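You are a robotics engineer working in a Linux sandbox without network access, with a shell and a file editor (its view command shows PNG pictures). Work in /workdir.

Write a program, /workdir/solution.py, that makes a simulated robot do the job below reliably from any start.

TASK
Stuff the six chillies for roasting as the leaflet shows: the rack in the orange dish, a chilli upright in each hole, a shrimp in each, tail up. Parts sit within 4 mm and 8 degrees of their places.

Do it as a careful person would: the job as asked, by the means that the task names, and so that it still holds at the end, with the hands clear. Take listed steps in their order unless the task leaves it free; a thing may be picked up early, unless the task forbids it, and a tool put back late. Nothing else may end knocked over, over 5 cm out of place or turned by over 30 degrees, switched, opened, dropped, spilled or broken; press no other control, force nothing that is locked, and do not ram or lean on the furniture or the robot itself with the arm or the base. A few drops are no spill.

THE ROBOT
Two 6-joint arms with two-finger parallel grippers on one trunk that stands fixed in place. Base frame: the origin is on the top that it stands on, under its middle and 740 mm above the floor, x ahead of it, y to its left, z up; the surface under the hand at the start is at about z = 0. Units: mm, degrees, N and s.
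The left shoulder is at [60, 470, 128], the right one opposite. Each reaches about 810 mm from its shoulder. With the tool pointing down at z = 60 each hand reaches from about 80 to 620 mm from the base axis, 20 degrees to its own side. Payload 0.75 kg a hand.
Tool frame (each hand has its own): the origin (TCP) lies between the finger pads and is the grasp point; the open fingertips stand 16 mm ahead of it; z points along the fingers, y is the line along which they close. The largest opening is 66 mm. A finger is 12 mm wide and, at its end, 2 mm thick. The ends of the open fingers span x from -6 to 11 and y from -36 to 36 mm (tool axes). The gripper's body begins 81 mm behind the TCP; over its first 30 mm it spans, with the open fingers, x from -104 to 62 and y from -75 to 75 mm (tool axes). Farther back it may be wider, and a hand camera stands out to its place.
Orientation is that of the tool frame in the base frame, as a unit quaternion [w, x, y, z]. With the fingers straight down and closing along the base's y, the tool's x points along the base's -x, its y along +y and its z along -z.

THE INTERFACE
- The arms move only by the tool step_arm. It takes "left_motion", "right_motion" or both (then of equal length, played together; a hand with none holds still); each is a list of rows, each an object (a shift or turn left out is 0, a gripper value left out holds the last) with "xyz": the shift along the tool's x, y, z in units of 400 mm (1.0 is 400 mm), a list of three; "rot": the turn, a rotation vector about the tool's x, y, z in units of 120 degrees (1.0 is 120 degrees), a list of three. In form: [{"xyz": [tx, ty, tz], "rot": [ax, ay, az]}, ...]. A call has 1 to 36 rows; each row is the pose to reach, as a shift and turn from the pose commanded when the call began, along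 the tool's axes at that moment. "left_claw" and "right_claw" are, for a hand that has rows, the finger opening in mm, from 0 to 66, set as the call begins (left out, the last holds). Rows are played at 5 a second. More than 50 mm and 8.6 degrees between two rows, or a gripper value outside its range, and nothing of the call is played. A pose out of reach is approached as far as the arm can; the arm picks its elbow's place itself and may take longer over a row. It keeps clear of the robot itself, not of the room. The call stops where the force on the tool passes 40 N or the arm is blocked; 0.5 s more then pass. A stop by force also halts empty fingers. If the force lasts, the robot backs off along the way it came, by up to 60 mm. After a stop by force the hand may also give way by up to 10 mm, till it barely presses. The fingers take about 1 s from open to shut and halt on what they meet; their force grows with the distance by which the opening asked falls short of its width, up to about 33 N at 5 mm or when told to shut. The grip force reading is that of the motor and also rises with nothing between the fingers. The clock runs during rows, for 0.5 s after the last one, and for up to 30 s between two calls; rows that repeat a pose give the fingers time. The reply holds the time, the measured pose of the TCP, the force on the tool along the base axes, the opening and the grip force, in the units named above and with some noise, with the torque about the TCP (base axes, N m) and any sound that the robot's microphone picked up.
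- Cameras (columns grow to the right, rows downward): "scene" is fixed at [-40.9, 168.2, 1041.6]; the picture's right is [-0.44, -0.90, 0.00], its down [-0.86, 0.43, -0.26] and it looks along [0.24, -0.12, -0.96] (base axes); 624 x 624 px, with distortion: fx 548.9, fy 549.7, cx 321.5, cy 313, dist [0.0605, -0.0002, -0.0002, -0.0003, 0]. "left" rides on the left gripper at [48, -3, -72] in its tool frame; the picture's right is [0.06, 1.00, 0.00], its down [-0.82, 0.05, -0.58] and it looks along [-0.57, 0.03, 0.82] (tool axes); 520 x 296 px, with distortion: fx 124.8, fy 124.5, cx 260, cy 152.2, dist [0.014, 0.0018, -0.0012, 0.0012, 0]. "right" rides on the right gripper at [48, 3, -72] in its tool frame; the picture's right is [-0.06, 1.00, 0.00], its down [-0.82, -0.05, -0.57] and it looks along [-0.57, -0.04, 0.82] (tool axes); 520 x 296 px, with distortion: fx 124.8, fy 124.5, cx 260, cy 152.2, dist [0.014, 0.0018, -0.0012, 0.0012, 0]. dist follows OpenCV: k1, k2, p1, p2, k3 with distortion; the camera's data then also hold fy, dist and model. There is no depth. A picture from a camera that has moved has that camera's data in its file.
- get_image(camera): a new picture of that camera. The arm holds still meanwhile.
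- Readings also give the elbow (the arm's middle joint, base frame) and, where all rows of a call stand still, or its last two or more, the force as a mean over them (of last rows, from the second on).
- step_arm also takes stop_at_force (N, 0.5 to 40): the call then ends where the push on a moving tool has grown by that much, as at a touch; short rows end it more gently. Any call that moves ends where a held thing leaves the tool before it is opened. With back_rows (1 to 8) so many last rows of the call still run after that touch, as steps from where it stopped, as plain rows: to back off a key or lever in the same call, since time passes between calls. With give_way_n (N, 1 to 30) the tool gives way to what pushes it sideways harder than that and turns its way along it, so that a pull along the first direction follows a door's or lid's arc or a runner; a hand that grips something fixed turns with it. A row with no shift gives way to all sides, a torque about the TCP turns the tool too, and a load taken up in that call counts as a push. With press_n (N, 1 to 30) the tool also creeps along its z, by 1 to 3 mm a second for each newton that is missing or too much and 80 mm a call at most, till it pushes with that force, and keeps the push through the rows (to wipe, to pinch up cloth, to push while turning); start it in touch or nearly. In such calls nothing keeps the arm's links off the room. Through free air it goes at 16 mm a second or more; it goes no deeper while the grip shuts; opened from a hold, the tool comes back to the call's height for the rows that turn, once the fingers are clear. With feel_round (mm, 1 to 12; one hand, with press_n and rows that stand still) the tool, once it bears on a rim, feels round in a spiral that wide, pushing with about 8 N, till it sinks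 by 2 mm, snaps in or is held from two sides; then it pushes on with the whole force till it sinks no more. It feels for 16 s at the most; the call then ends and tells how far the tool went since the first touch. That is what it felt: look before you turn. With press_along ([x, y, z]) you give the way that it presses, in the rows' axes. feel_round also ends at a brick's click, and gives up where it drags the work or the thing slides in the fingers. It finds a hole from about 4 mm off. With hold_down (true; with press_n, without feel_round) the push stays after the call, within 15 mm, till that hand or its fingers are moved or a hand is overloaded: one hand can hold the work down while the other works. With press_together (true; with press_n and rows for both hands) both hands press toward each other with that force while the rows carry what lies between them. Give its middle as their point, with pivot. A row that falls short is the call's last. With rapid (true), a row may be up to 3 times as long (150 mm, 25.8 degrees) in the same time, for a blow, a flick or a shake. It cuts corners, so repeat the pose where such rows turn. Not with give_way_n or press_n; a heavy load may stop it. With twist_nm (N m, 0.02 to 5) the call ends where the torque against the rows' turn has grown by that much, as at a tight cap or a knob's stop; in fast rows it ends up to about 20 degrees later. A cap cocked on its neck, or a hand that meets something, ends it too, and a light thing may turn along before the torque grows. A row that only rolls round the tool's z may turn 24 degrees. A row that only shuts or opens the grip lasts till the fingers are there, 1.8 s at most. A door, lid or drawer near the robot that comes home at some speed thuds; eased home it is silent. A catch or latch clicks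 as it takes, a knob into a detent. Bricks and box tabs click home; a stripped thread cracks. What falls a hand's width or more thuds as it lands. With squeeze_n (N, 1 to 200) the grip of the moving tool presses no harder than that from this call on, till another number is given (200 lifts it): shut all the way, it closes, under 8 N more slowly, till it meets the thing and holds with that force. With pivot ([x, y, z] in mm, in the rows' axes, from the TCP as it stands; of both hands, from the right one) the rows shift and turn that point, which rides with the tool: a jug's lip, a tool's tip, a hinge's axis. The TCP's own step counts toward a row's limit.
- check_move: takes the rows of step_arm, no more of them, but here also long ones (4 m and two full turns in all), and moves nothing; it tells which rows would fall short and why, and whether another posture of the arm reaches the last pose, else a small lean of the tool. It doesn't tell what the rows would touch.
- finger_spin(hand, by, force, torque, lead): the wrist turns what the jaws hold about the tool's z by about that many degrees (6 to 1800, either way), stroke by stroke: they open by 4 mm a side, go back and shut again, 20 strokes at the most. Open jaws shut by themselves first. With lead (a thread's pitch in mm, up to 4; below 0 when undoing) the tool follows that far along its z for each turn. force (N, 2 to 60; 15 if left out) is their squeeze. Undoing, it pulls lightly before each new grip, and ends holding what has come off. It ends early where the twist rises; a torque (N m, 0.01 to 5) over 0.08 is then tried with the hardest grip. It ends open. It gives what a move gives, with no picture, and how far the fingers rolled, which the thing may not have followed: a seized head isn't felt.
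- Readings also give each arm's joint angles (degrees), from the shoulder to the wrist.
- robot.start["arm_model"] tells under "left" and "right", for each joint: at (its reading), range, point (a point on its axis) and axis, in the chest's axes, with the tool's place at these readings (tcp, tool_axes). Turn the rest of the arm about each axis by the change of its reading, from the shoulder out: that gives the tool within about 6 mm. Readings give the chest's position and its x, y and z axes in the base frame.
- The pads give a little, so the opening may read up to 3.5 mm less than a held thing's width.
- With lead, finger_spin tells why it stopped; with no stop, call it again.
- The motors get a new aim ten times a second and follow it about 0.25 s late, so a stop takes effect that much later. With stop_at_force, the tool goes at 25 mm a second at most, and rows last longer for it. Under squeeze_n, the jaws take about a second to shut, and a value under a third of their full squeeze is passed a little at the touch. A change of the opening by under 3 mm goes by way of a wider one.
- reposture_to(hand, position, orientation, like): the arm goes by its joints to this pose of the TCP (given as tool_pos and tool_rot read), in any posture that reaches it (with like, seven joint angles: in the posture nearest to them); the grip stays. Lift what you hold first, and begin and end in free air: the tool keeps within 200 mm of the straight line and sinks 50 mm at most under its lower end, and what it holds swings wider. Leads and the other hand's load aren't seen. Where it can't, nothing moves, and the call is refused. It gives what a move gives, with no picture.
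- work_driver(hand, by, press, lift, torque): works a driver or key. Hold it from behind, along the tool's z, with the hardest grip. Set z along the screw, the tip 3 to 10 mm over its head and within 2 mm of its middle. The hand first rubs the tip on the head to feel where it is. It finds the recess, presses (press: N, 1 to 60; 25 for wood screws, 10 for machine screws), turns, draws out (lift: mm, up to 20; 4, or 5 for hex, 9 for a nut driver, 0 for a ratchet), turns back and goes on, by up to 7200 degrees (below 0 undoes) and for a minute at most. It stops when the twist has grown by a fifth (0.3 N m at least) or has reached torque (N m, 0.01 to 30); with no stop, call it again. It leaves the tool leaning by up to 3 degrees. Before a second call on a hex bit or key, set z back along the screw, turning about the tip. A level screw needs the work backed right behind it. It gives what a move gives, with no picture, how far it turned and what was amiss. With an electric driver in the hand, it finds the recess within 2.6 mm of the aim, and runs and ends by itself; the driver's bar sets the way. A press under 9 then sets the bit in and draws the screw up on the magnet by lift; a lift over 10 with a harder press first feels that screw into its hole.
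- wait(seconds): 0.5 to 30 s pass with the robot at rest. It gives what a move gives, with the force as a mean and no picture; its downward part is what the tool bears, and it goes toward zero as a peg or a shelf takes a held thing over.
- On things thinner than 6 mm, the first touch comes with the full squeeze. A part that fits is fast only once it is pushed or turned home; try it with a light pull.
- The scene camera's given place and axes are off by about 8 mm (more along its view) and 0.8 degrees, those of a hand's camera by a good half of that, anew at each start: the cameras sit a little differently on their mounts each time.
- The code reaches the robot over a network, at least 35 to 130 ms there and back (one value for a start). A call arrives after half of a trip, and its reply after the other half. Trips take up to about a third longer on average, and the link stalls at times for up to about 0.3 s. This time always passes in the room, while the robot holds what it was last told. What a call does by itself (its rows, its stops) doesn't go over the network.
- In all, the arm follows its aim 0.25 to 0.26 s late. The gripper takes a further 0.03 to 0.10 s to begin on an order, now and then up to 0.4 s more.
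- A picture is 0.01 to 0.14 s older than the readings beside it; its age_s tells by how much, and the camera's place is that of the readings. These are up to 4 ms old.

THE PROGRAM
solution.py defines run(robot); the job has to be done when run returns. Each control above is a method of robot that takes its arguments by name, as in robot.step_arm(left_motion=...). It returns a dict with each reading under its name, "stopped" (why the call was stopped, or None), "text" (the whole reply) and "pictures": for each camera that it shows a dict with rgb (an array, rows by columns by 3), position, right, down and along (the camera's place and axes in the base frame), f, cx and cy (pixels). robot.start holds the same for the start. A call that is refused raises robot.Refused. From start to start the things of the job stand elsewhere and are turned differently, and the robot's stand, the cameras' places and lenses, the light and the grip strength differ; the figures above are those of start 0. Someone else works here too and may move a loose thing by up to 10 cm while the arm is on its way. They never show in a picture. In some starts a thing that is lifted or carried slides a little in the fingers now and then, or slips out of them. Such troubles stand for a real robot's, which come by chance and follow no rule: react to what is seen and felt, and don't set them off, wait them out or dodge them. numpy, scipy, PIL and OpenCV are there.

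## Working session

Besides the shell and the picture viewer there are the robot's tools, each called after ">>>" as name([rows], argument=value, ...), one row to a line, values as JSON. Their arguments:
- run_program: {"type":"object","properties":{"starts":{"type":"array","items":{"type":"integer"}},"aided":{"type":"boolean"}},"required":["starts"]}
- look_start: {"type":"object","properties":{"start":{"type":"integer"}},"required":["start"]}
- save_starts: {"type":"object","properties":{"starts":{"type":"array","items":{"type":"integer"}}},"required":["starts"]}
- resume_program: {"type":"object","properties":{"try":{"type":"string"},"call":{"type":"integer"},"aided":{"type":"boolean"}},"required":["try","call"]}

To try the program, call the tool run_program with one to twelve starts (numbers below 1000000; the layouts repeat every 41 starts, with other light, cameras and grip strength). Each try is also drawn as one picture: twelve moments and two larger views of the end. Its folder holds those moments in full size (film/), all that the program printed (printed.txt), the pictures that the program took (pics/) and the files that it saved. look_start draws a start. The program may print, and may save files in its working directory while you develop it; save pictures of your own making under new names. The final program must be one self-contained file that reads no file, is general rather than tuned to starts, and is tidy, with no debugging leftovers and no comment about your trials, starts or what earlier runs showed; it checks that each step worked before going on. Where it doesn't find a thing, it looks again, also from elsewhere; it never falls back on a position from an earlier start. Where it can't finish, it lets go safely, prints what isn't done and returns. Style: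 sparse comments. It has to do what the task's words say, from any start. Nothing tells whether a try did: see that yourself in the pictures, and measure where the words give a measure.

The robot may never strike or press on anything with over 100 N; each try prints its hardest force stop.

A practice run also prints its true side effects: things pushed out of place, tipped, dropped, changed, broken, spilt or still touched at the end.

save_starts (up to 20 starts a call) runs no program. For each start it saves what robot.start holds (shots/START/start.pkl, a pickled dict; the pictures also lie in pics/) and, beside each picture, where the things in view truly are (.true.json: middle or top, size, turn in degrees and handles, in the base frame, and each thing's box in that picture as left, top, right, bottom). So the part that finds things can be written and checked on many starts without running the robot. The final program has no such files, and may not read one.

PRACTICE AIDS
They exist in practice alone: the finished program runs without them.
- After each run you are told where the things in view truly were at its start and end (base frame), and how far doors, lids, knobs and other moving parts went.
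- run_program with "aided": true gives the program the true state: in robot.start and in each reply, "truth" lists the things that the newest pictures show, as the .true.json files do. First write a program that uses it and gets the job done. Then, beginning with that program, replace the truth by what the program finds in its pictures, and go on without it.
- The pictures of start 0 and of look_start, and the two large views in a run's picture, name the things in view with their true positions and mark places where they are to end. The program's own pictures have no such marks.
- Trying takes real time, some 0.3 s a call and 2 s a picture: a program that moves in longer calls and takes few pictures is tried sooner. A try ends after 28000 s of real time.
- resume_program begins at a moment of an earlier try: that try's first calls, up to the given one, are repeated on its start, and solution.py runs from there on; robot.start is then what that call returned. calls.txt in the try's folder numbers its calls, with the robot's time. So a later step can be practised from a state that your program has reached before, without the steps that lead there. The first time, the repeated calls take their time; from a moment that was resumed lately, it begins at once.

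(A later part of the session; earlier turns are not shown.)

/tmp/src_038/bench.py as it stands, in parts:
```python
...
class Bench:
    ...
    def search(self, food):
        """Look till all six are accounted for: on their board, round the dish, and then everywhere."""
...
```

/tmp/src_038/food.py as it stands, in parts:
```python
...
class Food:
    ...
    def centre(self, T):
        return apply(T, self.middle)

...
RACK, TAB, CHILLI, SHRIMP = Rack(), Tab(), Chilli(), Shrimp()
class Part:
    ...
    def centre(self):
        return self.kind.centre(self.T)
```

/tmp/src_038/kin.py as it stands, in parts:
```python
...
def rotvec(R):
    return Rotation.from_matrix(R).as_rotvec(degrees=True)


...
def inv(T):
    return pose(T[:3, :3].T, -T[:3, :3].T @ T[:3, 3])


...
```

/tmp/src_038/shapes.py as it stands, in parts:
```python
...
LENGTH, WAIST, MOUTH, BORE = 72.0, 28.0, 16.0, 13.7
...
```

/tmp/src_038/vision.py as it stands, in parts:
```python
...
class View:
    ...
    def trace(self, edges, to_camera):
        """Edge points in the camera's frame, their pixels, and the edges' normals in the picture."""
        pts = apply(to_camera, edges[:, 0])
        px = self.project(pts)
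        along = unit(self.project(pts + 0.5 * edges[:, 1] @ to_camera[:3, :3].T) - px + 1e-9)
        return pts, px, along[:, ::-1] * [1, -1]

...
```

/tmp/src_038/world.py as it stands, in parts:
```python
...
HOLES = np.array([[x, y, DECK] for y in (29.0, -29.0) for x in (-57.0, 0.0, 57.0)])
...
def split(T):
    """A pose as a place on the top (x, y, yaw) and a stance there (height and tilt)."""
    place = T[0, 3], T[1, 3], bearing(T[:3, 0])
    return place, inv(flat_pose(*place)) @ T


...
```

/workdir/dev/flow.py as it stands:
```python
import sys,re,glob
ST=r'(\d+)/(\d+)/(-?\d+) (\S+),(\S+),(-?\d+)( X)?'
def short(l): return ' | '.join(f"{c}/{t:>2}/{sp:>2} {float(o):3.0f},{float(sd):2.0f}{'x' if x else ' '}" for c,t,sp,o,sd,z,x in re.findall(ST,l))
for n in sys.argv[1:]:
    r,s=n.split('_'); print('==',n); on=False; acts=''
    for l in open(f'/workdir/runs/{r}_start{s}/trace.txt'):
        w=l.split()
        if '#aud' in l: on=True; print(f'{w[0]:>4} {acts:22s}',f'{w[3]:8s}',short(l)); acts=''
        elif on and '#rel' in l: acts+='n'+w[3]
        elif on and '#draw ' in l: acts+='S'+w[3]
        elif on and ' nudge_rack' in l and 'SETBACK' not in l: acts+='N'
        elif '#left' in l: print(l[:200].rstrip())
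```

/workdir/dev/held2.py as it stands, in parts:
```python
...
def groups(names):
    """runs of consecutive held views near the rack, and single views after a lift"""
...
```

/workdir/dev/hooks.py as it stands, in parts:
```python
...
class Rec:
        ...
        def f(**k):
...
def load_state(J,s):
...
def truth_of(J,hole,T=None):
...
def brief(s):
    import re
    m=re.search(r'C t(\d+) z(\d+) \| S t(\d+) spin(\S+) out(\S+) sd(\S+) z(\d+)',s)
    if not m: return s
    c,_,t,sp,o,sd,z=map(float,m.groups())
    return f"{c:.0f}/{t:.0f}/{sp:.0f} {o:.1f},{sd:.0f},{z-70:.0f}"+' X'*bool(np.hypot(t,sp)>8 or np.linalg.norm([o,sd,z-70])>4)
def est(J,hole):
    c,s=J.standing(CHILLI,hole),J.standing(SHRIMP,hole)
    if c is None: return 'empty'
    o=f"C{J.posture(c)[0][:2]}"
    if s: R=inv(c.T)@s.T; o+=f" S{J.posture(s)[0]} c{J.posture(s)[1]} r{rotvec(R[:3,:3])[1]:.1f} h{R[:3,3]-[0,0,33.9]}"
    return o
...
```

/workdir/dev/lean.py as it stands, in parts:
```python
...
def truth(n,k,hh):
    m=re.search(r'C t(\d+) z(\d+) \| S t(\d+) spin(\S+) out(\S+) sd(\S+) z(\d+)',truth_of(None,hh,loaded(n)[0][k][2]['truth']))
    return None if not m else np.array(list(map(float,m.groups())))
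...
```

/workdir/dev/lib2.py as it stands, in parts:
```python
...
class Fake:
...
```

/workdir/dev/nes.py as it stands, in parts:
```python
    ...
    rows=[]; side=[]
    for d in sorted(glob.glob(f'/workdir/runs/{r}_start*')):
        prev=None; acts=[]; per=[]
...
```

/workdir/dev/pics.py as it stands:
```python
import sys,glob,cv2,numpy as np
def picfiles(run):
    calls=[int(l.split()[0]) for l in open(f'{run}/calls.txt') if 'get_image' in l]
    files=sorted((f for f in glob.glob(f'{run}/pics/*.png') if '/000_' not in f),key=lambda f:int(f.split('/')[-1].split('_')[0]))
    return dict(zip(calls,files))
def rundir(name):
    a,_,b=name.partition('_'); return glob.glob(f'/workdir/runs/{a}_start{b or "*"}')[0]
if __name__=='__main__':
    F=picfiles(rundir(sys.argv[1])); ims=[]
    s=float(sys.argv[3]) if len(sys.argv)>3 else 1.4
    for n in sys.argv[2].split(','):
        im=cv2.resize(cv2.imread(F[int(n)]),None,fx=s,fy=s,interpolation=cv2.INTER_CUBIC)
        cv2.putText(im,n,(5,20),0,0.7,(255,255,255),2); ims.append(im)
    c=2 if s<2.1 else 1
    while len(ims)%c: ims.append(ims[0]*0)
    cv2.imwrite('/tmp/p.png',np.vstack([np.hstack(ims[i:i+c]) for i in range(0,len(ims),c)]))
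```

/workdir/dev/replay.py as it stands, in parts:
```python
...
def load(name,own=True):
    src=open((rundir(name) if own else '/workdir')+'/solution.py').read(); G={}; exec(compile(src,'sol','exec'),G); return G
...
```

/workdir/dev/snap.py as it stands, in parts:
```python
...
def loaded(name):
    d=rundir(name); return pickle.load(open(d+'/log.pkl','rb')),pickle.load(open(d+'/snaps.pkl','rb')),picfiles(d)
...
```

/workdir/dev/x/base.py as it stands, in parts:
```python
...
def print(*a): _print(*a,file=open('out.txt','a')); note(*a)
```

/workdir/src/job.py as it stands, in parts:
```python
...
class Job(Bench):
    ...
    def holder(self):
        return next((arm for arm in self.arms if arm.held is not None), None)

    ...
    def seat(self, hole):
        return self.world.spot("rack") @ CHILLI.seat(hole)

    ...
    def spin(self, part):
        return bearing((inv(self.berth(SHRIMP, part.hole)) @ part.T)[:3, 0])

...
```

```bash
cd /workdir; diff /tmp/src_035/job.py /tmp/src_037/job.py | cut -c1-220 | head -190; python3 dev/flow.py 035_37 035_39 035_42| cut -c1-170
```

```text
6,9c6,7
< # A shrimp's tail topples it unless its chilli leans inward a little; the rack stops that lean at CAP.
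< LEAN, CAP = 5.0, 6.3
< TIPPED, ASTRIDE, WEDGE_LEVEL = 4.35, 22.0, 63.0
< LEVER = (WEDGE_LEVEL - WAIST) / (LENGTH - WAIST)
---
> # The weight of a shrimp's tail leans it on the rim and slowly tips the chilli outward, so chillies start LEAN degrees inward.
> LEAN = 5.0
23,30d20
< def across(leg):
<     """The other leg of a right triangle on the chilli's radius at the fingertips."""
<     return np.sqrt(max(16.7 ** 2 - leg ** 2, 0))
< 
< 
< CORNER = pad(0) + [5.1, 0, 0]  # the fingertips' edge on the camera's side
< 
< 
45c35
<         self.kept, self.unchecked, self.prodded = set(), set(), []
---
>         self.kept, self.unchecked = set(), set()
293,299c283,284
<         """A shrimp's pose just over its tipped chilli's floor, with the head a little outward."""
<         return self.seat(hole) @ pose(rot([0, -4.5, 0]), [2.2, 0, SHRIMP.level + 1.2])
< 
<     def wedge(self, hole, lean, x, y=0.0):
<         """The tool's pose with the fingers astride the tail, and their tips against a chilli whose mouth lies at x, y."""
<         axes = tool_axes(180, lean)
<         return self.seat(hole) @ pose(axes, [LEVER * x + across(ASTRIDE / 2), LEVER * y, WEDGE_LEVEL] - axes @ CORNER)
---
>         """A shrimp's pose just over its chilli's floor. With the head a little outward, the rim stops its lean sooner."""
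>         return self.seat(hole) @ pose(rot([0, -1.5, 0]), [2.3, 0, SHRIMP.level + 1.2])
487,526d471
<     def plan_prod(self, hole):
<         room, plans = self.room_for(self.standing(CHILLI, hole), self.standing(SHRIMP, hole)), []
<         for arm, lean in product(self.arms, (5, 10, 15, 20, 25)):
<             outer, inner = self.wedge(hole, lean, 7), self.wedge(hole, lean, -3)
<             score = ease(arm, room, [raised(outer, HOVER), outer, inner], 44) - abs(lean - 15) / 3 - 4 * (arm in self.parked)
<             if score > -np.inf:
<                 plans.append(Plan(score - np.abs(arm.solve(outer) - arm.q).max() / 30, arm, None, None, lean))
<         return best(plans, "tip a chilli")
< 
<     def prod(self, hole, within=np.inf):
<         """Tip a chilli to CAP, if its mouth lies no farther out than this. A push past CAP would slide the rack
<         and shake the other shrimps, so the last bit is wedged by the fingers, which move more finely than the arm."""
<         _, arm, _, _, lean = self.plan_prod(hole)
<         self.make_way(arm)
<         self.travel(arm, arm.solve(raised(self.wedge(hole, lean, 3), HOVER - 4), 1.0))
<         arm.grip(44, rows=1)
<         mouth = self.sight_mouth(arm, hole)
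<         self.see_rack(self.views[arm])
<         if mouth is None or not -4 < mouth[0] < within:
<             return
<         self.unchecked.add(hole)
< 
<         def touch():
<             return (apply(inv(self.seat(hole)) @ arm.T, CORNER)[0] - across(arm.opening / 2)) / LEVER
< 
<         self.reach(arm, self.wedge(hole, lean, max(mouth[0], -2.5) + 3, mouth[1] / 2), 10, 1.2, CORNER)
<         arm.grip(ASTRIDE, 8, rows=1)
<         self.reach(arm, self.wedge(hole, lean, -2.2), 2, free=False)
<         if touch() > -1.3:
<             self.check(arm, arm.creep(self.seat(hole)[:3, 0] * LEVER * (-2.2 - touch()), CORNER))
<         for _ in range(5):
<             mouth = self.sight_mouth(arm, hole)
<             if mouth is None or np.linalg.norm(mouth) > TIPPED and mouth[0] < 0 or arm.opening < 13:
<                 break
<             left = mouth[0] + np.sqrt(max((TIPPED + 0.3) ** 2 - mouth[1] ** 2, 9))
<             step = min(0.85 * left, 1.5) + max(touch() - mouth[0] - 0.8, 0)
<             arm.grip(max(2 * across(across(arm.opening / 2) + LEVER * step), 12), 8, rows=1)
<         arm.grip(32, rows=1)
<         self.withdraw(arm, 15)
< 
534c479
<             if mouth is None or mouth[0] < -3.3:
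---
>             if mouth is None or mouth[0] < -2.8:
555,556d499
<         if not spin:
<             self.prod(hole, -0.8)
648c591
<     def posture(self, part, move=pose()):
---
>     def posture(self, part):
650c593
<         local = inv(part.kind.seat(part.hole)) @ move @ part.local
---
>         local = inv(part.kind.seat(part.hole)) @ part.local
653,654c596,597
<     def is_crooked(self, part, slack=0.0, move=pose()):
<         (sideways, outward, spin), shift = self.posture(part, move)
---
>     def is_crooked(self, part, slack=0.0):
>         turn, shift = self.posture(part)
657,673c600,601
<         off = max(np.linalg.norm(shift), np.linalg.norm(self.posture(part, self.drift @ move)[1]) - 0.5)
<         return np.linalg.norm([sideways, max(outward, -CAP), spin]) > 7.4 + slack or off > 3.4 + slack
< 
<     def pull(self, hole):
<         """The lever in mm with which a shrimp draws its chilli outward; the longer it is, the sooner the chilli gives way."""
<         chilli, shrimp = self.contents(hole)
<         return 7.8 + self.posture(chilli)[0][1] + self.posture(shrimp)[1][0]
< 
<     def is_fallen(self, hole):
<         """Whether a shrimp rests against its chilli's rim."""
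<         chilli, shrimp = self.contents(hole)
<         return np.linalg.norm(apply(inv(chilli.local) @ shrimp.local, [0, 0, 38])[:2]) > 3.8
< 
<     def prod_will_do(self, hole, slack):
<         chilli, shrimp = self.contents(hole)
<         capped = CHILLI.seat(hole) @ about([0, 0, WAIST], rocking([-TIPPED, 0]))
<         return not self.is_crooked(shrimp, slack, capped @ inv(chilli.local))
---
>         off, askew = gap(self.berth(SHRIMP, part.hole), part.T)
>         return max(np.linalg.norm(turn), askew) > 7 + slack or max(off, abs(shift[1])) > 3.6 + slack
698,700c626,627
<     def set_right(self, slack, fallen_allowed):
<         """Act on what the last audit found. A shrimp that rests against the rim is straight only for a minute
<         or two after its chilli was tipped, so few are left that way, and their chillies are tipped last."""
---
>     def set_right(self, slack):
>         """Act on what the last audit found."""
705,723c632,636
<         holes = [hole for hole in (0, 5, 2, 3, 1, 4) if len(self.contents(hole)) == 2 and hole not in self.unchecked]
<         crooked = [hole for hole in holes if self.is_crooked(self.standing(SHRIMP, hole), slack)]
<         needy = sorted((hole for hole in holes if hole in crooked or self.pull(hole) > 2.5), key=self.pull, reverse=True)
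<         tipped = [hole for hole in needy if self.prod_will_do(hole, slack + 0.2) and not (hole in crooked and hole in self.prodded)]
<         last = [hole for hole in tipped if self.is_fallen(hole)]
<         anew = [hole for hole in holes if hole in needy and hole not in tipped and (hole in crooked or self.pull(hole) > 4)]
<         anew += last[fallen_allowed:]
<         for hole in holes:
<             if hole in tipped and hole not in last:
<                 self.persist(self.prod, hole, tries=1)
<         for hole in anew[:3]:
<             self.persist(self.nestle, hole, tries=1)
<             if self.holder() is not None:
<                 self.persist(self.fill, SHRIMP, hole, tries=2)
<         centred = self.persist(self.seat_rack, 2.2 + slack, tries=2)
<         self.prodded = [hole for hole in holes if hole in last and hole not in self.unchecked and len(anew) <= 1]
<         for hole in self.prodded:
<             self.persist(self.prod, hole, tries=1)
<         return centred
---
>         for hole in (0, 5, 2, 3, 1, 4):
>             if len(self.contents(hole)) == 2 and self.is_crooked(self.standing(SHRIMP, hole), slack):
>                 self.persist(self.nestle, hole, tries=1)
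>                 if self.holder() is not None:
>                     self.persist(self.fill, SHRIMP, hole, tries=2)
730,731d642
<             elif food is SHRIMP and len(self.contents(hole)) == 2 and self.pull(hole) > 4.5 + slack:
<                 yield f"the shrimp of hole {hole + 1} isn't steady"
787,789c698,699
<         centred = self.persist(self.seat_rack, 1.3, tries=2)
<         for turn in range(41):
<             slack = min(0.03 * turn, 0.3)
---
>         for turn in range(11):
>             centred = self.persist(self.seat_rack, 2.4 if turn else 1.5, tries=2)
791,792c701,702
<             left = list(self.faults(slack)) + ["the rack isn't seen to be centred"] * (not centred) + ["the holes aren't all checked"] * (not checked)
<             if not left or turn == 40:
---
>             left = list(self.faults(min(0.15 * turn, 0.8))) + ["the rack isn't seen to be centred"] * (not centred) + ["the holes aren't all checked"] * (not checked)
>             if not left or turn == 10:
794c704,705
<             centred = self.set_right(slack, 2 + (turn > 5))
---
>             # What is near the limit now would be past it by the next audit.
>             self.set_right(-0.5 if turn else -2.0)
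== 035_37
 623                        R0,0,0   3/13/ 1   5,-4x | 3/ 9/ 4   6,-1x | 4/11/ 1   6, 1x | 3/ 4/ 2   4, 5x | 2/11/-3   6,-2x | 6/ 6/-1  -4,-1x
 708 n5n4n0                 R0,0,0   6/ 6/ 0  -3, 2x | 2/ 9/ 4   6,-1x | 4/12/ 1   6, 1x | 1/ 4/ 2   6, 3x | 5/ 5/-1  -1, 1  | 5/ 5/ 1  -2,-1 
 782 n0n1                   R-1,0,1  6/ 6/-2  -1,-3  | 6/ 6/-5  -4, 3x | 4/12/-1   6,-1x | 2/ 6/ 1   6, 1x | 1/ 8/-2   6,-2x | 4/ 4/ 0   0,-3 
 882 n1n4                   R0,1,1   3/ 4/-1   3,-3x | 1/ 5/-1   5, 1x | 5/13/-1   6, 0x | 2/ 6/ 0   6, 1x | 6/ 6/ 0  -2, 1  | 0/ 7/ 0   7,-1x
 971 n5n1n0                 R-1,1,1  6/ 6/-1  -2, 0  | 0/ 4/-3   5, 2x | 5/13/-1   6, 0x | 3/ 9/ 0   6, 1x | 3/ 3/ 0   1,-0  | 6/ 6/ 4  -4, 2x
1049 n5n1                   R-1,1,1  4/ 4/ 0   1,-2  | 6/ 6/-4  -2, 4x | 5/14/-1   6, 0x | 2/ 9/ 0   6, 1x | 0/ 4/ 0   5,-0x | 5/ 5/ 1  -2, 1 
1152 n4                     R0,0,0   2/ 7/ 1   6,-2x | 1/ 5/-3   5, 3x | 0/10/-1   4, 1x | 2/ 9/ 1   7, 2x | 0/ 3/ 0   5,-0x | 0/ 5/ 1   6, 1x
1236 n2n3n4                 R1,0,0   3/10/ 1   7,-2x | 2/ 8/-4   6, 3x | 0/ 7/-1   5,-1x | 0/ 3/ 0   5,-1x | 0/ 5/ 0   6, 1x | 0/ 6/ 0   6,-0x
1339 n5n3n2                 R1,0,-1  4/12/ 2   7,-2x | 3/10/-2   6, 2x | 5/ 5/-1  -1, 1  | 3/ 4/ 2   4, 4x | 1/ 6/ 0   6, 1x | 1/ 7/ 3   6, 2x
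== 035_39
 517                        R0,0,0   3/16/12   2,-10x | 3/13/ 3   2,-8x | 2/16/10  -1,-10x | 1/ 1/ 4   0,-1  | 5/ 5/ 1  -1, 3  | 6/ 6/ 1  -3,-1 
 628 n0n2n3                 R0,0,0   1/ 4/ 0   6,-0x | 2/12/ 6   2,-8x | 0/ 7/ 0   7, 1x | 0/ 6/-2   6,-1x | 4/ 4/ 1  -0, 3  | 6/ 6/ 1  -2,-2 
 725 n1                     R1,0,-1  2/ 6/ 1   6,-0x | 1/ 5/ 0   4, 2x | 1/ 8/ 3   6, 1x | 2/10/ 0   5, 4x | 1/ 5/ 1   6, 2x | 0/ 4/ 2   4,-1x
 870 n2n3n5N                R1,1,1   3/11/-3   4, 1x | 2/ 7/-3   4, 3x | 3/11/-2   4,-2x | 2/ 8/-1   6,-0x | 3/ 9/-2   7,-1x | 2/ 9/ 0   7, 0x
 993 n5n1n0                 R1,0,1   5/ 5/-1  -2, 1  | 4/ 4/ 0  -1, 4x | 1/10/-1   5,-1x | 2/ 9/-1   7,-0x | 2/10/-1   7,-1x | 1/ 6/ 2   7, 2x
1098 n0n1n5                 R1,0,1   1/ 6/ 1   6,-1x | 5/ 5/ 0   0, 3  | 1/11/-1   6,-1x | 2/10/-1   6, 1x | 2/10/-1   7,-0x | 5/ 6/ 1   1, 4x
1227 n2n0n5                 R1,0,1   6/ 6/-1  -1, 3  | 1/ 5/ 0   5, 3x | 5/ 5/-1  -3, 4x | 3/11/ 0   6, 1x | 3/11/-1   7, 1x | 2/ 6/ 1   5, 4x
1287 n2n5                   R1,-1,1  4/ 4/-1   0, 2  | 1/ 5/-1   6, 1x | 0/ 5/-1   6, 1x | 3/11/ 0   6,-0x | 2/11/-1   6,-0x | 3/ 7/ 0   4, 3x
1374 n2n5                   R1,-1,1  0/ 3/ 0   6, 1x | 2/ 6/-1   7, 1x | 1/ 5/-1   6, 2x | 3/12/ 0   6, 1x | 2/11/-1   6,-0x | 5/ 5/ 5   1, 4x
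== 035_42
 545                        R1,-1,0  5/17/ 1   2,-7x | 3/17/ 2   2,-6x | 4/10/-1   7, 1x | 6/13/-1   7, 3x | 4/11/ 1   7, 1x | 2/ 5/-1   6,-2x
 634 n0n1n4                 R1,-1,1  2/ 4/-1   4,-0x | 0/ 7/ 3   5,-0x | 5/11/-1   7, 1x | 6/13/ 0   7, 2x | 6/ 6/-1  -2,-1  | 1/ 7/-2   6,-2x
 745 n5n1N                  R1,1,0   3/ 8/ 3   4,-4x | 5/ 5/ 0   1,-4x | 4/11/-1   6,-0x | 5/13/ 3   7, 1x | 4/15/ 1   5,-2x | 3/ 7/ 3   6,-1x
 847 n0n1n4                 R0,1,1   5/ 5/ 0  -0, 2  | 0/ 3/-1   6, 0x | 5/13/ 0   7,-0x | 6/14/ 0   7, 1x | 6/ 6/-1  -4,-1x | 1/ 6/-1   6,-0x
 966 n4n5n1                 R0,1,1   1/ 4/-1   5, 2x | 5/ 5/ 0  -2, 0  | 5/14/ 0   7,-0x | 6/15/ 0   7, 1x | 3/ 2/-1   2,-4x | 0/ 3/-4   4,-3x
1050 n0n4                   R0,1,1   4/ 4/ 0   2, 4x | 3/ 3/ 1   1,-2  | 6/14/ 0   8,-2x | 6/16/ 0   8, 1x | 0/ 2/ 1   5, 0x | 3/ 3/-4  -2,-1 
1162 n5n0N                  R-1,1,1  1/ 3/ 1   5,-1x | 0/ 7/ 0   6,-1x | 1/10/ 1   5,-0x | 6/16/ 0   7, 1x | 4/11/ 0   8,-2x | 6/12/ 0   8,-1x
1266 n2n1N                  R0,1,0   2/ 9/ 4   6,-3x | 1/ 9/ 1   6, 2x | 1/ 8/ 0   6, 1x | 3/14/ 1   6, 1x | 4/11/ 0   7,-1x | 5/12/ 0   8, 0x
1381 n0n2n1N                R-1,1,1  2/11/ 2   6,-1x | 3/ 9/ 0   5, 4x | 2/ 5/-1   5, 3x | 5/16/-1   6, 1x | 4/12/-1   7,-2x | 5/12/-1   8,-0x
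```

```bash
cd /workdir; cat dev/blame.py | head -60; cat dev/calls.py; sed -n '/def tip_chilli/,/def lift_out/p' /tmp/src_037/job.py; grep -n 'nestle' runs/037_start54/trace.txt | head -5
```

```text
# which step moves the rack, and which step fells other shrimps
exec(open('/workdir/dev/snap.py').read())
import re,collections
exec(_h[_h.index('def truth_of'):_h.index('def est(')]); STATE={}
def nums(s):
    m=re.search(r'C t(\d+) z(\d+)(?: \| S t(\d+) spin(\S+) out(\S+) sd(\S+) z(\d+))?',s); return m and [None if x is None else float(x) for x in m.groups()]
tot=collections.defaultdict(lambda:np.zeros(4))
for name in sys.argv[1:]:
    L,S,F=loaded(name); lines=[l.split() for l in open(rundir(name)+'/trace.txt')]; lines=[w for w in lines if len(w)>2 and w[0].isdigit()]
    op=None; k=0; prev=0; on=False
    def rk(n):
        for m in range(n,0,-1):
            r=[t for t in L[m][2].get('truth') or [] if t['name']=='chilli rack']
            if r: return np.array([*r[0]['centre'][:2],r[0]['yaw']*1.0])
    for w in lines:
        n=int(w[0])
        if w[2] in('nestle','prod','inspect','fetch','nudge_rack'): op=w[2]; k=0; prev=n; on|=op=='prod'
        if w[2] in('reach','grip','#tip','withdraw','travel') and on and n>prev:
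            lab=w[2]
            if lab=='reach': k+=1; lab+=str(k)
            if lab=='grip': lab+='@%d:'%k+('0' if w[3]=='0' else 'open' if w[3] in('30','66','32') else 'w')
            d=rk(n)-rk(prev); m=np.linalg.norm(d[:2])
            tot[op,lab]+=[1,m>0.9,m>1.9,m]; prev=n
for k,v in sorted(tot.items()):
    if v[0]>8: print(k,v.round())
import sys,re,pickle,numpy as np
h=open('/workdir/dev/hooks.py').read(); STATE={'truth':None}; HOLES=np.array([[x,y,0] for y in (29,-29) for x in (-57,0,57)])
exec(h[h.index('def truth_of'):h.index('def est(')])
run,s=sys.argv[1].split('_'); L=pickle.load(open(f'/workdir/runs/{run}_start{s}/log.pkl','rb'))
for k in range(int(sys.argv[2]),int(sys.argv[3])):
    n,a,d=L[k]; side=next((x for x in('left','right') if a and x+'_motion' in a),None)
    if side: print(k,f"{d['t']:.1f} z{d[side+'_tool_pos'][2]:.0f} o{d[side+'_opening']:.0f} n{len(a[side+'_motion'])}",' | '.join(f"{brief(truth_of(None,hh,d.get('truth'))).replace(' X',''):16s}" for hh in range(6)))
    def tip_chilli(self, arm, hole):
        """Push a chilli's mouth inward with the back of its lifted shrimp."""
        local = arm.held.local
        self.reach(arm, raised(self.nest(hole), 5) @ inv(local), 3, 1.5, local[:3, 3])
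        self.reach(arm, self.tipping(hole, [-7.6, 0]) @ inv(local), 2, free=False)
        for _ in range(3):
            mouth = self.sight_mouth(arm, hole)
            if mouth is None or mouth[0] < -2.8:
                return
            shift = [max(0.5 * (-4.4 - mouth[0]), -1.2), np.clip(-0.4 * mouth[1], -0.8, 0.8)]
            self.check(arm, arm.creep(self.seat(hole)[:3, :2] @ shift, apply(local, [0, 0, 33])))

    def nestle(self, hole):
        """Turn a shrimp's tail outward, tip its chilli inward, and stand the shrimp on its head."""
        part = self.standing(SHRIMP, hole)
        arm, (poses, spin) = self.regrip(part, list(self.turns(part)))
        grip, head = inv(part.local), part.local[:3, 3]
        self.reach(arm, poses[0] @ grip, 6, 1.5, head)
        path = [arm.solve(T @ grip, 1.0) for T in poses[1:]]
        if any(q is None for q in path):
            raise Setback(f"the {arm.side} arm doesn't reach")
        self.check(arm, arm.follow(path))
        if not spin:
            self.tip_chilli(arm, hole)
        T = raised(self.nest(hole, spin), 1.5) if spin else self.perch(hole)
        self.reach(arm, T @ pose(None, [-0.7, 0, 2.5]) @ grip, 3, 1.0, head)
        self.reach(arm, T @ grip, 2, 1.0, head, free=False)
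        self.release(arm, hole, spin)

    def lift_out(self, part, hole):
536: 315   568s   nestle 3
612: 361   664s   nestle 4
688: 414   766s   nestle 5
742: 448   832s   nestle 0
765: 467   869s   nestle 5
```

```bash
cd /workdir; cat > dev/dist.py <<'E'
# per nestle: which phase disturbs the other holes
import sys,re,glob,pickle,collections,numpy as np
h=open('/workdir/dev/hooks.py').read(); STATE={'truth':None}; HOLES=np.array([[x,y,0] for y in (29,-29) for x in (-57,0,57)])
exec(h[h.index('def truth_of'):h.index('def est(')])
def st(L,k):
    while not L[k][2].get('truth'): k-=1
    o=[]
    for hh in range(6):
        m=re.search(r'C t(\d+) z(\d+) \| S t(\d+) spin(\S+) out(\S+) sd(\S+) z(\d+)',truth_of(None,hh,L[k][2]['truth']))
        o.append([float(x) for x in m.groups()] if m else [np.nan]*7)
    return np.array(o)
for r in sys.argv[1:]:
    tot=collections.defaultdict(list)
    for d in sorted(glob.glob(f'/workdir/runs/{r}_start*')):
        L=pickle.load(open(d+'/log.pkl','rb')); on=False; hole=None
        for l in open(d+'/trace.txt'):
            w=l.split()
            if len(w)<3 or not w[0].isdigit(): continue
            n=int(w[0]); on|='#aud' in l
            if not on: continue
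            if w[2]=='nestle': hole=int(w[3]); prev=n; k=0; ph='a'
            elif w[2] in('prod','#draw','nudge_rack','audit','seat_rack','#plan'): hole=None
            elif hole is not None and w[2] in('reach','grip','look','withdraw','#rel') and n>prev:
                lab=w[2]
                if lab=='grip': ph={'a':'b','b':'c','c':'d','d':'e'}.get(ph,'z'); k=0
                elif lab=='reach': k+=1; lab+=str(k)
                a,b=st(L,prev),st(L,n); o=[i for i in range(6) if i!=hole and a[i,4]>4.4 and a[i,2]<12]
                if o: tot[ph+lab].append(np.nanmean(b[o,2]-a[o,2]))
                prev=n
    print(r,{k:(len(v),round(float(np.nanmean(v)),2)) for k,v in sorted(tot.items()) if len(v)>8})
E
python3 dev/dist.py 035 037 038 039 2>&1 | grep -v -i warn; sed -n 742,765p runs/037_start54/trace.txt | cut -c1-150
```

```text
035 {'alook': (28, 0.0), 'bgrip': (121, 0.0), 'blook': (92, 0.0), 'breach1': (28, 0.0), 'breach2': (28, 0.0), 'cgrip': (120, 0.02), 'clook': (54, 0.02), 'creach1': (120, 0.02), 'creach2': (119, 0.01), 'creach3': (28, 0.03), 'creach4': (27, 0.17), 'creach5': (28, -0.01), 'd#rel': (28, 0.0), 'dgrip': (119, 0.04), 'dlook': (194, 0.05), 'dreach1': (91, 0.08), 'dreach2': (92, 0.03), 'dreach3': (92, 0.04), 'dreach4': (91, 0.15), 'dreach5': (90, 0.03), 'e#rel': (90, 0.0), 'egrip': (90, 0.04)}
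037 {'alook': (34, 0.0), 'bgrip': (130, 0.0), 'blook': (96, 0.0), 'breach1': (33, 0.0), 'breach2': (33, 0.0), 'cgrip': (129, 0.02), 'clook': (61, 0.05), 'creach1': (130, 0.01), 'creach2': (130, 0.01), 'creach3': (34, 0.04), 'creach4': (34, 0.19), 'creach5': (34, 0.04), 'd#rel': (34, 0.0), 'dgrip': (130, 0.11), 'dlook': (173, 0.01), 'dreach1': (95, 0.04), 'dreach2': (95, 0.02), 'dreach3': (95, 0.02), 'dreach4': (94, 0.09), 'dreach5': (94, 0.06), 'e#rel': (93, 0.0), 'egrip': (95, 0.04)}
038 {'alook': (22, 0.0), 'bgrip': (50, 0.0), 'blook': (28, 0.0), 'breach1': (22, 0.0), 'breach2': (22, 0.01), 'cgrip': (50, 0.01), 'creach1': (51, 0.02), 'creach2': (51, 0.02), 'creach3': (23, -0.01), 'd#rel': (21, 0.0), 'dgrip': (51, 0.1), 'dreach1': (28, 0.05), 'dreach2': (28, 0.02), 'dreach3': (28, -0.04), 'e#rel': (23, 0.0), 'egrip': (28, 0.04)}
039 {'alook': (36, 0.0), 'bgrip': (60, 0.0), 'blook': (24, 0.0), 'breach1': (36, 0.0), 'breach2': (36, 0.0), 'cgrip': (60, 0.06), 'clook': (36, 0.05), 'creach1': (60, 0.01), 'creach2': (59, 0.02), 'creach3': (36, 0.04), 'd#rel': (36, 0.0), 'dgrip': (60, 0.02), 'dlook': (23, 0.0), 'dreach1': (23, 0.05), 'dreach2': (23, -0.01), 'dreach3': (23, 0.11), 'e#rel': (22, 0.0), 'egrip': (23, 0.04)}
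 448   832s   nestle 0
 448   832s    regrip <shrimp 0 [248.3  79.   70.5]> _
 448   832s     plan_regrip Plan(-2,left,<shrimp 0 [248.3  79.   70.5]>) 1.1s
 448   832s     close_on left <shrimp 0 [248.3  77.1  71.1]> @[ 8.9 -0.  60. ] _ _
 449   843s      travel left [ 64.   5. 102.   5.  57.  60.] 0.0s
 450   843s      look left [237.4  86.5 146.4] ra[3.9 1.9 0.9] sh[7.3 2.7 0.5]  0.0s
 451   844s      grip 32 -> 32.1
 452   846s      reach [237.6  84.7 117.5] miss [0.7 1.2 0.3] F [-0.2 -0.6  1.2] o 32.1
 454   848s      reach [237.6  84.7  97.5] miss [-0.7  0.5 -1.1] F [-1.1  0.5  0.9] o 32.1
 455   855s      grip 0 15 -> 15.9
 456   857s    reach [231.9  75.1 101.9] miss [-1.3  0.4 -0.2] F [-1.5  3.2  0.1] o 13.4
 458   859s    reach [231.9  73.9 101.9] miss [-0.1 -0.5 -0.4] F [-0.2  3.4 -0.4] o 13.4
 459   860s    reach [224.7  74.9 102. ] miss [ 0.2 -0.4 -0.2] F [ 0.7 -3.6 -0.7] o 13.4
 460   860s     look left [225.   74.6 101.8] ra[3.9 2.9 0.9]  0.0s
 460   860s    #tip 0 R0,-2,0 3/10/-3 -7.4,0,6 X || [-1.6 -2.3]
 462   862s     look left [223.1  77.  102. ] ra[3.9 1.8 0.9]  0.0s
 462   862s    #tip 0 R0,-1,0 7/10/-3 -9.5,-1,6 X || [-4.7 -0.1]
 463   864s    reach [237.5  73.  100.3] miss [-0.3 -0.3  0.5] F [-0.6  2.2 -0.3] o 13.4
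 465   866s    reach [238.2  72.9  97.8] miss [-0.6 -0.5  0. ] F [-0.7  2.4 -1.3] o 13.4
 465   866s     release left 0 0
 466   867s      grip 30 -> 30.6
 466   867s      withdraw left
 467   869s    #rel 0 R0,-1,0 0/8/-4 6.0,3,-2 X
 467   869s   nestle 5
```

```bash
cd /workdir; cat > dev/stands.py <<'E'
import sys,re,glob,collections,numpy as np
ST=r'(\d+)/(\d+)/(-?\d+) (\S+),(\S+),(-?\d+)( X)?'
cnt=collections.Counter(); 
for d in sorted(glob.glob('/workdir/runs/03[5-9]_start*')):
    hist=[[] for _ in range(6)]
    for l in open(d+'/trace.txt'):
        if '#aud' in l:
            cur=[[float(x) for x in m[:6]] for m in re.findall(ST,l)]
            if len(cur)==6:
                for h,c in enumerate(cur): hist[h].append(c)
    for h in range(6):
        for i,c in enumerate(hist[h]):
            if abs(c[0]-c[1])<=1 and c[3]<3.2 and abs(c[4])<4 and c[5]>=0: cnt[int(c[0])]+=1
            if c[0]<=2 and c[1]<=2 and c[3]<3.2: print(d[-11:],h,i,c,'->',hist[h][i+1] if i+1<len(hist[h]) else '')
print(sorted(cnt.items()))
E
python3 dev/stands.py; cat start0/pics/000_scene.true.json 2>/dev/null | head -c 900; ls start0/pics shots | head -20
```

```text
035_start36 0 6 [2.0, 1.0, 0.0, 2.5, 0.0, 0.0] -> [1.0, 5.0, 0.0, 5.3, -1.0, -2.0]
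035_start36 0 8 [2.0, 1.0, 0.0, 2.2, -1.0, 0.0] -> 
035_start39 3 0 [1.0, 1.0, 4.0, 0.5, -1.0, 0.0] -> [0.0, 6.0, -2.0, 5.6, -1.0, -2.0]
035_start43 0 1 [2.0, 2.0, 0.0, 2.0, 2.0, 1.0] -> [1.0, 4.0, -1.0, 6.0, 0.0, -1.0]
035_start43 5 7 [2.0, 2.0, 0.0, -1.0, 1.0, 1.0] -> 
037_start53 1 4 [2.0, 2.0, -1.0, 2.0, -1.0, 0.0] -> 
039_start63 5 0 [2.0, 1.0, 1.0, 2.5, -0.0, 0.0] -> [0.0, 3.0, 1.0, 5.5, 0.0, -1.0]
[(1, 1), (2, 6), (3, 9), (4, 17), (5, 15), (6, 21)]
shots:
0
1
10
11
12
13
14
15
16
17
18
19
2
20
21
22
23
24
25
```

```bash
cd /workdir; cat > dev/haz.py <<'E'
# life of standing shrimps: changes with the phase in which they came
import sys,re,glob,pickle,collections,numpy as np
h=open('/workdir/dev/hooks.py').read(); STATE={'truth':None}; HOLES=np.array([[x,y,0] for y in (29,-29) for x in (-57,0,57)])
exec(h[h.index('def truth_of'):h.index('def est(')])
def st(T):
    o=[]
    for hh in range(6):
        m=re.search(r'C t(\d+) z(\d+) \| S t(\d+) spin(\S+) out(\S+) sd(\S+) z(\d+)',truth_of(None,hh,T))
        o.append([float(x) for x in m.groups()] if m else [np.nan]*7)
    return np.array(o)
tot=collections.defaultdict(lambda:np.zeros(4))
for d in sorted(sum((glob.glob(f'/workdir/runs/{r}_start*') for r in sys.argv[1:]),[])):
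    L=pickle.load(open(d+'/log.pkl','rb')); lab={}; op='-'; hole=None; prev=0
    for l in open(d+'/trace.txt'):
        w=l.split()
        if len(w)<3 or not w[0].isdigit(): continue
        n=int(w[0])
        if w[2] in('nestle','prod','nudge_rack','audit','seat_rack','fetch','inspect','#draw','lift_out'): op=w[2]; hole=int(w[3]) if op in('nestle','prod') else None; ph='pre'; k=0
        elif w[2] in('reach','grip','look','withdraw','#rel','travel'):
            x=''
            if op=='nestle':
                if w[2]=='grip' and w[3]=='0': x='close'; ph='held'
                elif ph=='held' and w[2]=='grip': x='open'; ph='post'
                elif ph=='held' and w[2]=='reach': k+=1; x='r%d'%k
                elif ph=='held': x='creep'
                else: x=ph
            for m in range(prev+1,n+1): lab[m]=(op,x,hole)
            prev=n
    last=None; t=0
    for n in range(1,len(L)):
        T=L[n][2].get('truth')
        if not T or n not in lab or 't' not in L[n][2]: continue
        cur=st(T); dt=L[n][2]['t']-t; t=L[n][2]['t']
        if last is not None:
            for hh in range(6):
                a,b=last[hh],cur[hh]
                if hh!=lab[n][2] and abs(a[0]-a[2])<=1 and a[4]<2 and a[6]>=70 and a[6]<74 and a[0]>=2 and not np.isnan(b[0]):
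                    fell=b[4]>3.5
                    tot[lab[n][:2]]+=[1,fell,0 if fell else b[0]-a[0],dt]
        last=cur
for k,v in sorted(tot.items()):
    if v[0]>15: print(k,v.round())
E
python3 dev/haz.py 035 037
```

```text
('audit', '') [204.   0.   0. 525.]
('fetch', '') [332.   1.  -3. 713.]
('inspect', '') [185.   0.   0. 671.]
('lift_out', '') [41.  1.  0. 84.]
('nestle', 'close') [157.   2. -25. 466.]
('nestle', 'creep') [144.   4. -24. 165.]
('nestle', 'open') [118.   0.  -4. 193.]
('nestle', 'post') [114.   0.   0. 205.]
('nestle', 'pre') [ 932.    0.    0. 2130.]
('nestle', 'r1') [189.   2. -11. 245.]
('nestle', 'r2') [324.   1.  -9. 424.]
('nestle', 'r3') [146.   0.  -7. 236.]
('nestle', 'r4') [221.  11. -21. 327.]
('nestle', 'r5') [175.   0.  -4. 195.]
('nudge_rack', '') [200.  18.  -6. 368.]
('prod', '') [ 678.    9.  -20. 1156.]
('seat_rack', '') [ 413.    0.    0. 1533.]
```

```bash
cd /workdir; cat >> dev/haz.py <<'E'
    # per exposure
    seg=None
    for n in range(1,len(L)):
        if n not in lab or not L[n][2].get('truth'): continue
        if lab[n][:2]==('nestle','close') and seg is None: seg=(n-1,lab[n][2])
        if lab[n][:2]==('nestle','post') and seg:
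            a=np.nanmean([st(L[k][2]['truth']) for k in range(seg[0]-2,seg[0]+1) if L[k][2].get('truth')],0); b=st(L[n][2]['truth'])
            for hh in range(6):
                if hh!=seg[1] and abs(a[hh,0]-a[hh,2])<=1 and a[hh,4]<2.5 and 70<=a[hh,6]<74 and a[hh,0]>=1.5: EX.append((a[hh,0],a[hh,4],abs(a[hh,5]),b[hh,0],b[hh,4],(hh//3==seg[1]//3)))
            seg=None
E
python3 - <<'E'
s=open('/workdir/dev/haz.py').read()
i=s.index("for k,v in sorted(tot"); j=s.index("    # per exposure")
s=s[:i]+s[j:]
s=s.replace("tot=coll","EX=[]; tot=coll")+'''
EX=np.array(EX); pull=7.8-EX[:,0]+EX[:,1]
for lo,hi in((-9,-1),(-1,0.5),(0.5,2),(2,3.5),(3.5,5),(5,12)):
    m=(pull>=lo)&(pull<hi); f=EX[m,4]>3.5
    print(lo,hi,m.sum(),'fell',f.sum(),'dtilt',np.mean((EX[m,3]-EX[m,0])[~f]).round(2),'dout',np.mean((EX[m,4]-EX[m,1])[~f]).round(2))
for same in(0,1):
    m=EX[:,5]==same; f=EX[m,4]>3.5; print('same row',same,m.sum(),f.sum(),np.mean((EX[m,3]-EX[m,0])[~f]).round(2))
'''
open('/workdir/dev/haz2.py','w').write(s)
E
python3 dev/haz2.py 035 037 2>&1 | grep -v -i 'warn\|nanmean'; grep -n '"rack"' src/world.py src/vision.py src/room.py | head; grep -n 'DECK' src/room.py src/vision.py src/world.py | head
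```

```text
-9 -1 27 fell 4 dtilt -0.61 dout 0.41
-1 0.5 36 fell 4 dtilt -0.62 dout 0.81
0.5 2 35 fell 8 dtilt -0.7 dout 0.8
2 3.5 22 fell 3 dtilt -0.47 dout 0.51
3.5 5 19 fell 3 dtilt -0.81 dout 0.77
5 12 29 fell 10 dtilt -0.79 dout 0.79
same row 0 98 28 -0.89
same row 1 70 4 -0.42
src/world.py:10:         "rack": np.vstack([rectangle(93, 58.1, DECK, 4, skip=27)] + [circle(hole, 15.35) for hole in HOLES]),
src/world.py:14:         "rack": [([-93, -58, 0], [93, 58, DECK]), ([-95, -22, 0], [-91, 22, 70]), ([91, -22, 0], [95, 22, 70])],
src/world.py:25:    half = {"dish": (99, 67), "rack": (93, 58)}.get(name, (125, 120))
src/world.py:28:    if name == "rack":
src/world.py:196:            if share.get("rack", 1) < 0.72:
src/world.py:198:                loose[SPOTS["rack"], SPOTS["rack"]] += np.diag([3, 3, 2.0]) ** 2
src/world.py:200:                if nudged[3].get("rack", 0) > max(share["rack"] + 0.12, 0.65):
src/world.py:5:DECK, BOARD = 42.1, 8.0
src/world.py:6:HOLES = np.array([[x, y, DECK] for y in (29.0, -29.0) for x in (-57.0, 0.0, 57.0)])
src/world.py:10:         "rack": np.vstack([rectangle(93, 58.1, DECK, 4, skip=27)] + [circle(hole, 15.35) for hole in HOLES]),
src/world.py:14:         "rack": [([-93, -58, 0], [93, 58, DECK]), ([-95, -22, 0], [-91, 22, 70]), ([91, -22, 0], [95, 22, 70])],
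```

View /workdir/start0/pics/000_scene.png

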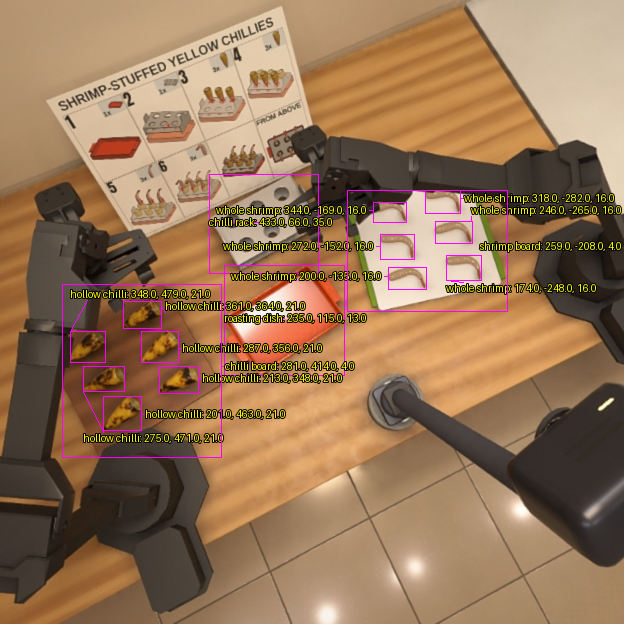

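```bash
cd /workdir; python3 - <<'E'
import glob,re,numpy as np
first=[];steps=[]
for d in glob.glob('runs/03[57]_start*'):
    seq=[]
    for l in open(d+'/trace.txt'):
        if ' nestle ' in l or ' release ' in l or ' prod ' in l:
            if seq: first.append(seq[0]); steps+=[(a[0],b[0]-a[0]) for a,b in zip(seq,seq[1:])]
            seq=[]; on=' nestle ' in l
        m='#tip' in l and re.search(r'\|\| \[\s*(\S+)\s+(\S+)\s*\]',l)
        if m and on: seq.append((float(m[1]),float(m[2])))
f=np.array(first); s=np.array(steps)
print(len(f),'first',f.mean(0).round(2),f.std(0).round(2),np.percentile(f[:,0],[5,25,50,75,95]))
print(len(s),'step',s[:,1].mean().round(2),s[:,1].std().round(2),np.percentile(s[:,1],[5,25,50,75,95]))
E
cat /tmp/ed.py | head -20; cat dev/dry.py
```

```text
296 first [-2.33  0.06] [1.3  0.87] [-4.45 -3.2  -2.4  -1.6   0.1 ]
278 step -1.5 0.93 [-3.    -2.3   -1.5   -0.825  0.   ]
p='/workdir/src/job.py'; s=open(p).read()
def cut(a,z,b):
    global s
    i=s.index(a); j=s.index(z,i); s=s[:i]+b+s[j:]
def rep(a,b):
    global s
    assert s.count(a)==1,(a,s.count(a)); s=s.replace(a,b)
cut('# A shrimp leans on its','Plan = namedtuple','''# A shrimp leans on its chilli's rim by the weight of its tail, and so is straight when the chilli leans inward.
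# Fingers CLASP mm apart in two facing chillies leave each mouth about TIPPED mm inward of its hole's middle.
LEAN, TIPPED, CLASP = 5.0, 1.5, 27.4
PLAY = 1.0  # a loaded chilli rests against the outer side of its hole
''')
cut('def rocking(','def likelier','''def rocking(mouth, play):
    """A seated chilli rocks about its waist; its mouth tells how far."""
    return pose(None, [play, 0, 0]) @ about([0, 0, WAIST], np.degrees(np.cross(UP, [mouth[0] - play, mouth[1], 0]) / (LENGTH - WAIST)))


def astray(move):
    """How far this move of the rack takes its holes."""
    return np.linalg.norm(apply(move, HOLES) - HOLES, axis=1).max()
import sys,re,copy
exec(open('/workdir/dev/lean.py').read().split("if __name__")[0])
class Mock:
    Refused=KeyError
    def __init__(s,d,J):
        s.d=dict(d); s.d['stopped']=None; s.T={a.side:a.command for a in J.arms}; s.J=J; s.n=0
    def step_arm(s,**k):
        s.n+=1
        for side in('left','right'):
            if side+'_motion' in k:
                a=next(a for a in s.J.arms if a.side==side)
                r=k[side+'_motion'][-1]; T=a.command@pose(rot(np.array(r['rot'])*120),np.array(r['xyz'])*400)
                q=a.chain.solve(T); q=q-a.lag.predict(a.chain.weight(q,a.load),np.zeros(6)); T=a.chain.forward(q)
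                s.d[side+'_tool_pos']=T[:3,3]; s.d[side+'_tool_rot']=np.roll(Rotation.from_matrix(T[:3,:3]).as_quat(),1); s.d[side+'_joint angles']=np.insert(q,2,0)
                if side+'_claw' in k: s.d[side+'_opening']=max(k[side+'_claw'],15); s.d[side+'_finger_force']=10
        return dict(s.d)
if __name__=='__main__':
    n=sys.argv[1]; ks=list(audits(n))[1]; J,v=restore(n,ks[-1]); views=[view_at(J,n,k) for k in ks]
    for hh in range(6):
        m=[J.update_standing(p,views) for p in J.contents(hh)]
        print(hh,np.round(m,2),truth(n,ks[-1],hh),*np.round(J.posture(J.standing(SHRIMP,hh)),1),J.sits_badly(hh,0))
    M=Mock(loaded(n)[0][0][2],J); J.robot=M
    for a in J.arms: a.robot=M; a.lag.gain[:]=0; a.lag.learn=lambda *a:0; a.forget_command()
    J.look=lambda arm: J.views.setdefault(arm,v); J.see_rack=lambda v:0
    J.sight_mouths=lambda arm,*holes: np.array([J.mouth(h) for h in holes])
    J.set_right(0); print(M.n)
    for c in range(3): print(J.plan_clasp(c)[0::4]); J.persist(J.draw_together,c,tries=1); print(M.n)
    print(list(J.faults(0))); J.drift=flat_pose(2,1,1); J.see_rack=lambda v:0; TAB.top.width=(10,46); J.nudge_rack(); print(M.n)
```

```bash
cd /workdir; export OMP_NUM_THREADS=1; cat dev/lean.py | head -40; cat dev/snap.py
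```

```text
import sys,re,glob,os
exec(open('/workdir/dev/snap.py').read())
h=open('/workdir/dev/hooks.py').read(); STATE={'truth':None}
exec(h[h.index('def truth_of'):h.index('def est(')])
def audits(n):
    L,S,F=loaded(n); tr=open(rundir(n)+'/trace.txt').read().split('\n')
    for l in tr:
        if re.match(r' *\d+ +\d+s +audit',l):
            k=int(l.split()[0]); ks=[j for j in sorted(S) if j>k][:4]
            if len(ks)==4 and ks[-1]-k<12: yield ks
def truth(n,k,hh):
    m=re.search(r'C t(\d+) z(\d+) \| S t(\d+) spin(\S+) out(\S+) sd(\S+) z(\d+)',truth_of(None,hh,loaded(n)[0][k][2]['truth']))
    return None if not m else np.array(list(map(float,m.groups())))
def refit(J,part,views,zs,it=3,ls=4,lift=0.6,level=20):
    chilli=J.standing(CHILLI,part.hole); room=J.room(views[0].arm,[part,chilli]); T=part.T; seat=J.seat(part.hole)
    def hides(eye,pts): return room.hides(eye,pts)|walled_in(*(apply(inv(chilli.T),p) for p in (eye,pts)))
    for i in range(it):
        if zs<1.5: T=raised(T,SHRIMP.level+lift-(inv(seat)@T)[2,3])
        f=fit(SHRIMP,T,T@pose(None,[0,0,level]),1.5*np.array([3.5,ls,6,1.5,1.5,zs]),[(v,hides) for v in views],False); T=f.T
    return T,f.quality
if __name__=='__main__':
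  rows=[]
  for n in sys.argv[2:]:
    for ks in list(audits(n))[1:4]:
        J,v=restore(n,ks[-1]); views=[view_at(J,n,k) for k in ks]
        for hh in range(6):
            t=truth(n,ks[-1],hh)
            if t is None or len(J.contents(hh))<2: continue
            c,s=J.contents(hh); J.update_standing(c,views); J.update_standing(s,views); r=[hh,*t,*J.mouth(hh)] if hasattr(J,'mouth') else [hh,*t,*apply(inv(J.seat(hh))@c.T,[0,0,72])[:2]]
            for T in [s.T]+[refit(J,s,views,*a)[0] for a in ((2,4,8),(0.2,3,8),(0.5,3,8,0.6,35))]:
                l=inv(J.seat(hh))@T; r+=[*rotvec(l[:3,:3]),*(SHRIMP.centre(l)-[18,0,65.9]),*(l[:3,3]-[0,0,33.9])]
            rows.append(r)
  np.save(sys.argv[1],np.array(rows))
import os; os.environ['PARTS']='kin arm room vision shapes world food plan bench job'
exec(open('/workdir/dev/lib2.py').read()); cv2.setNumThreads(1)
from pics import picfiles,rundir
from functools import lru_cache
@lru_cache(4)
def loaded(name):
    d=rundir(name); return pickle.load(open(d+'/log.pkl','rb')),pickle.load(open(d+'/snaps.pkl','rb')),picfiles(d)
_h=open('/workdir/dev/hooks.py').read(); exec(_h[_h.index('def load_state'):_h.index('def snap(')])
def restore(name,call):
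    """The Job as it stood right after this look, and the view."""
    L,S,F=loaded(name); J=Job(Fake(L[0][2])); load_state(J,S[call])
    return J,view_at(J,name,call)
def view_at(J,name,call):
    L,S,F=loaded(name); side,q,C,shown=S[call]['view']; arm=next(a for a in J.arms if a.side==side)
    keep=arm.q,arm.opening; arm.q,arm.opening=S[call]['arms'][J.arms.index(arm)][:2]
    v=View(arm,dict(L[call][2]['pictures'][side],rgb=cv2.imread(F[call])[...,::-1])); v.C,v.shown=C,shown; arm.q,arm.opening=keep
    J.views[arm]=v
    return v
def overlay(view,kind,T,s=3,col=(255,0,0),im=None):
    im=big(view,s) if im is None else im
    e,_=kind.outline(apply(inv(T),view.C[:3,3])); return dots(im,view.pixels(apply(T,e[:,0])),s,col)
```

```bash
cd /workdir; export OMP_NUM_THREADS=1; cat > dev/inh.py <<'E'
exec(open('/workdir/dev/lean.py').read().split("if __name__")[0])
rows=[]
for d in sorted(glob.glob('/workdir/runs/03[57]_start*')):
    n=d[-11:].replace('start',''); L,S,F=loaded(n); first=False
    for l in open(d+'/trace.txt'):
        if ' nestle ' in l: first=True
        m=first and '#tip' in l and re.search(r'\|\| \[\s*(\S+)\s+(\S+)\s*\]',l)
        if m:
            first=False; w=l.split(); k=int(w[0]); hole=int(w[3])
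            if k not in S: continue
            J=Job(Fake(L[0][2])); load_state(J,S[k]); arm=J.holder()
            if arm is None: continue
            T=inv(J.seat(hole))@arm.held.T; t=truth(n,k,hole)
            if t is None: continue
            a=T[:3,3]+T[:3,2]*(LENGTH-T[2,3])/T[2,2]; c=SHRIMP.centre(T)-[18,0,0]
            rows.append([float(m[1]),float(m[2]),a[0],a[1],-rotvec(T[:3,:3])[1],c[0],c[2]+4,t[2],t[4],t[6],t[3],rotvec(T[:3,:3])[2],int(n[4:])])
R=np.array(rows); np.save('/tmp/inh.npy',R); print(len(R))
dis=R[:,0]-5.4-R[:,2]; ang=R[:,7]-R[:,4]; out=R[:,8]-R[:,5]
for nm,x in(('axis',R[:,2]),('dis',dis),('lean err',ang),('out err',out),('z err',R[:,9]-R[:,6]),('spin',R[:,10]-R[:,11])): print(nm,x.mean().round(2),x.std().round(2))
print('corr dis,out',np.corrcoef(dis,out)[0,1],'dis,lean',np.corrcoef(dis,ang)[0,1], 'lean,out',np.corrcoef(ang,out)[0,1])
for s in np.unique(R[:,-1]): m=R[:,-1]==s; print(int(s),m.sum(),dis[m].mean().round(1),dis[m].std().round(1),ang[m].mean().round(1),ang[m].std().round(1))
E
python3 dev/inh.py
```

```text
298
axis -7.18 0.7
dis -0.54 1.36
lean err -2.34 2.07
out err -0.18 1.49
z err -0.56 0.84
spin 0.12 2.26
corr dis,out 0.8202805341157551 dis,lean -0.42665583464520496 lean,out -0.596032875268538
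36 27 -0.2 1.4 -2.2 2.2
37 25 -1.0 1.3 -1.4 0.9
39 24 -0.2 1.2 -2.7 2.1
41 21 -1.0 1.5 -1.9 2.8
42 25 -0.6 1.5 -2.4 1.7
43 27 -0.9 1.9 -2.4 2.1
50 26 -0.7 1.4 -2.7 2.4
53 24 0.3 1.1 -2.1 2.1
54 24 -0.1 1.1 -2.6 2.3
55 25 -1.0 0.8 -3.0 1.7
56 25 -0.6 0.8 -1.8 1.6
57 25 -0.5 1.3 -2.8 1.8
```

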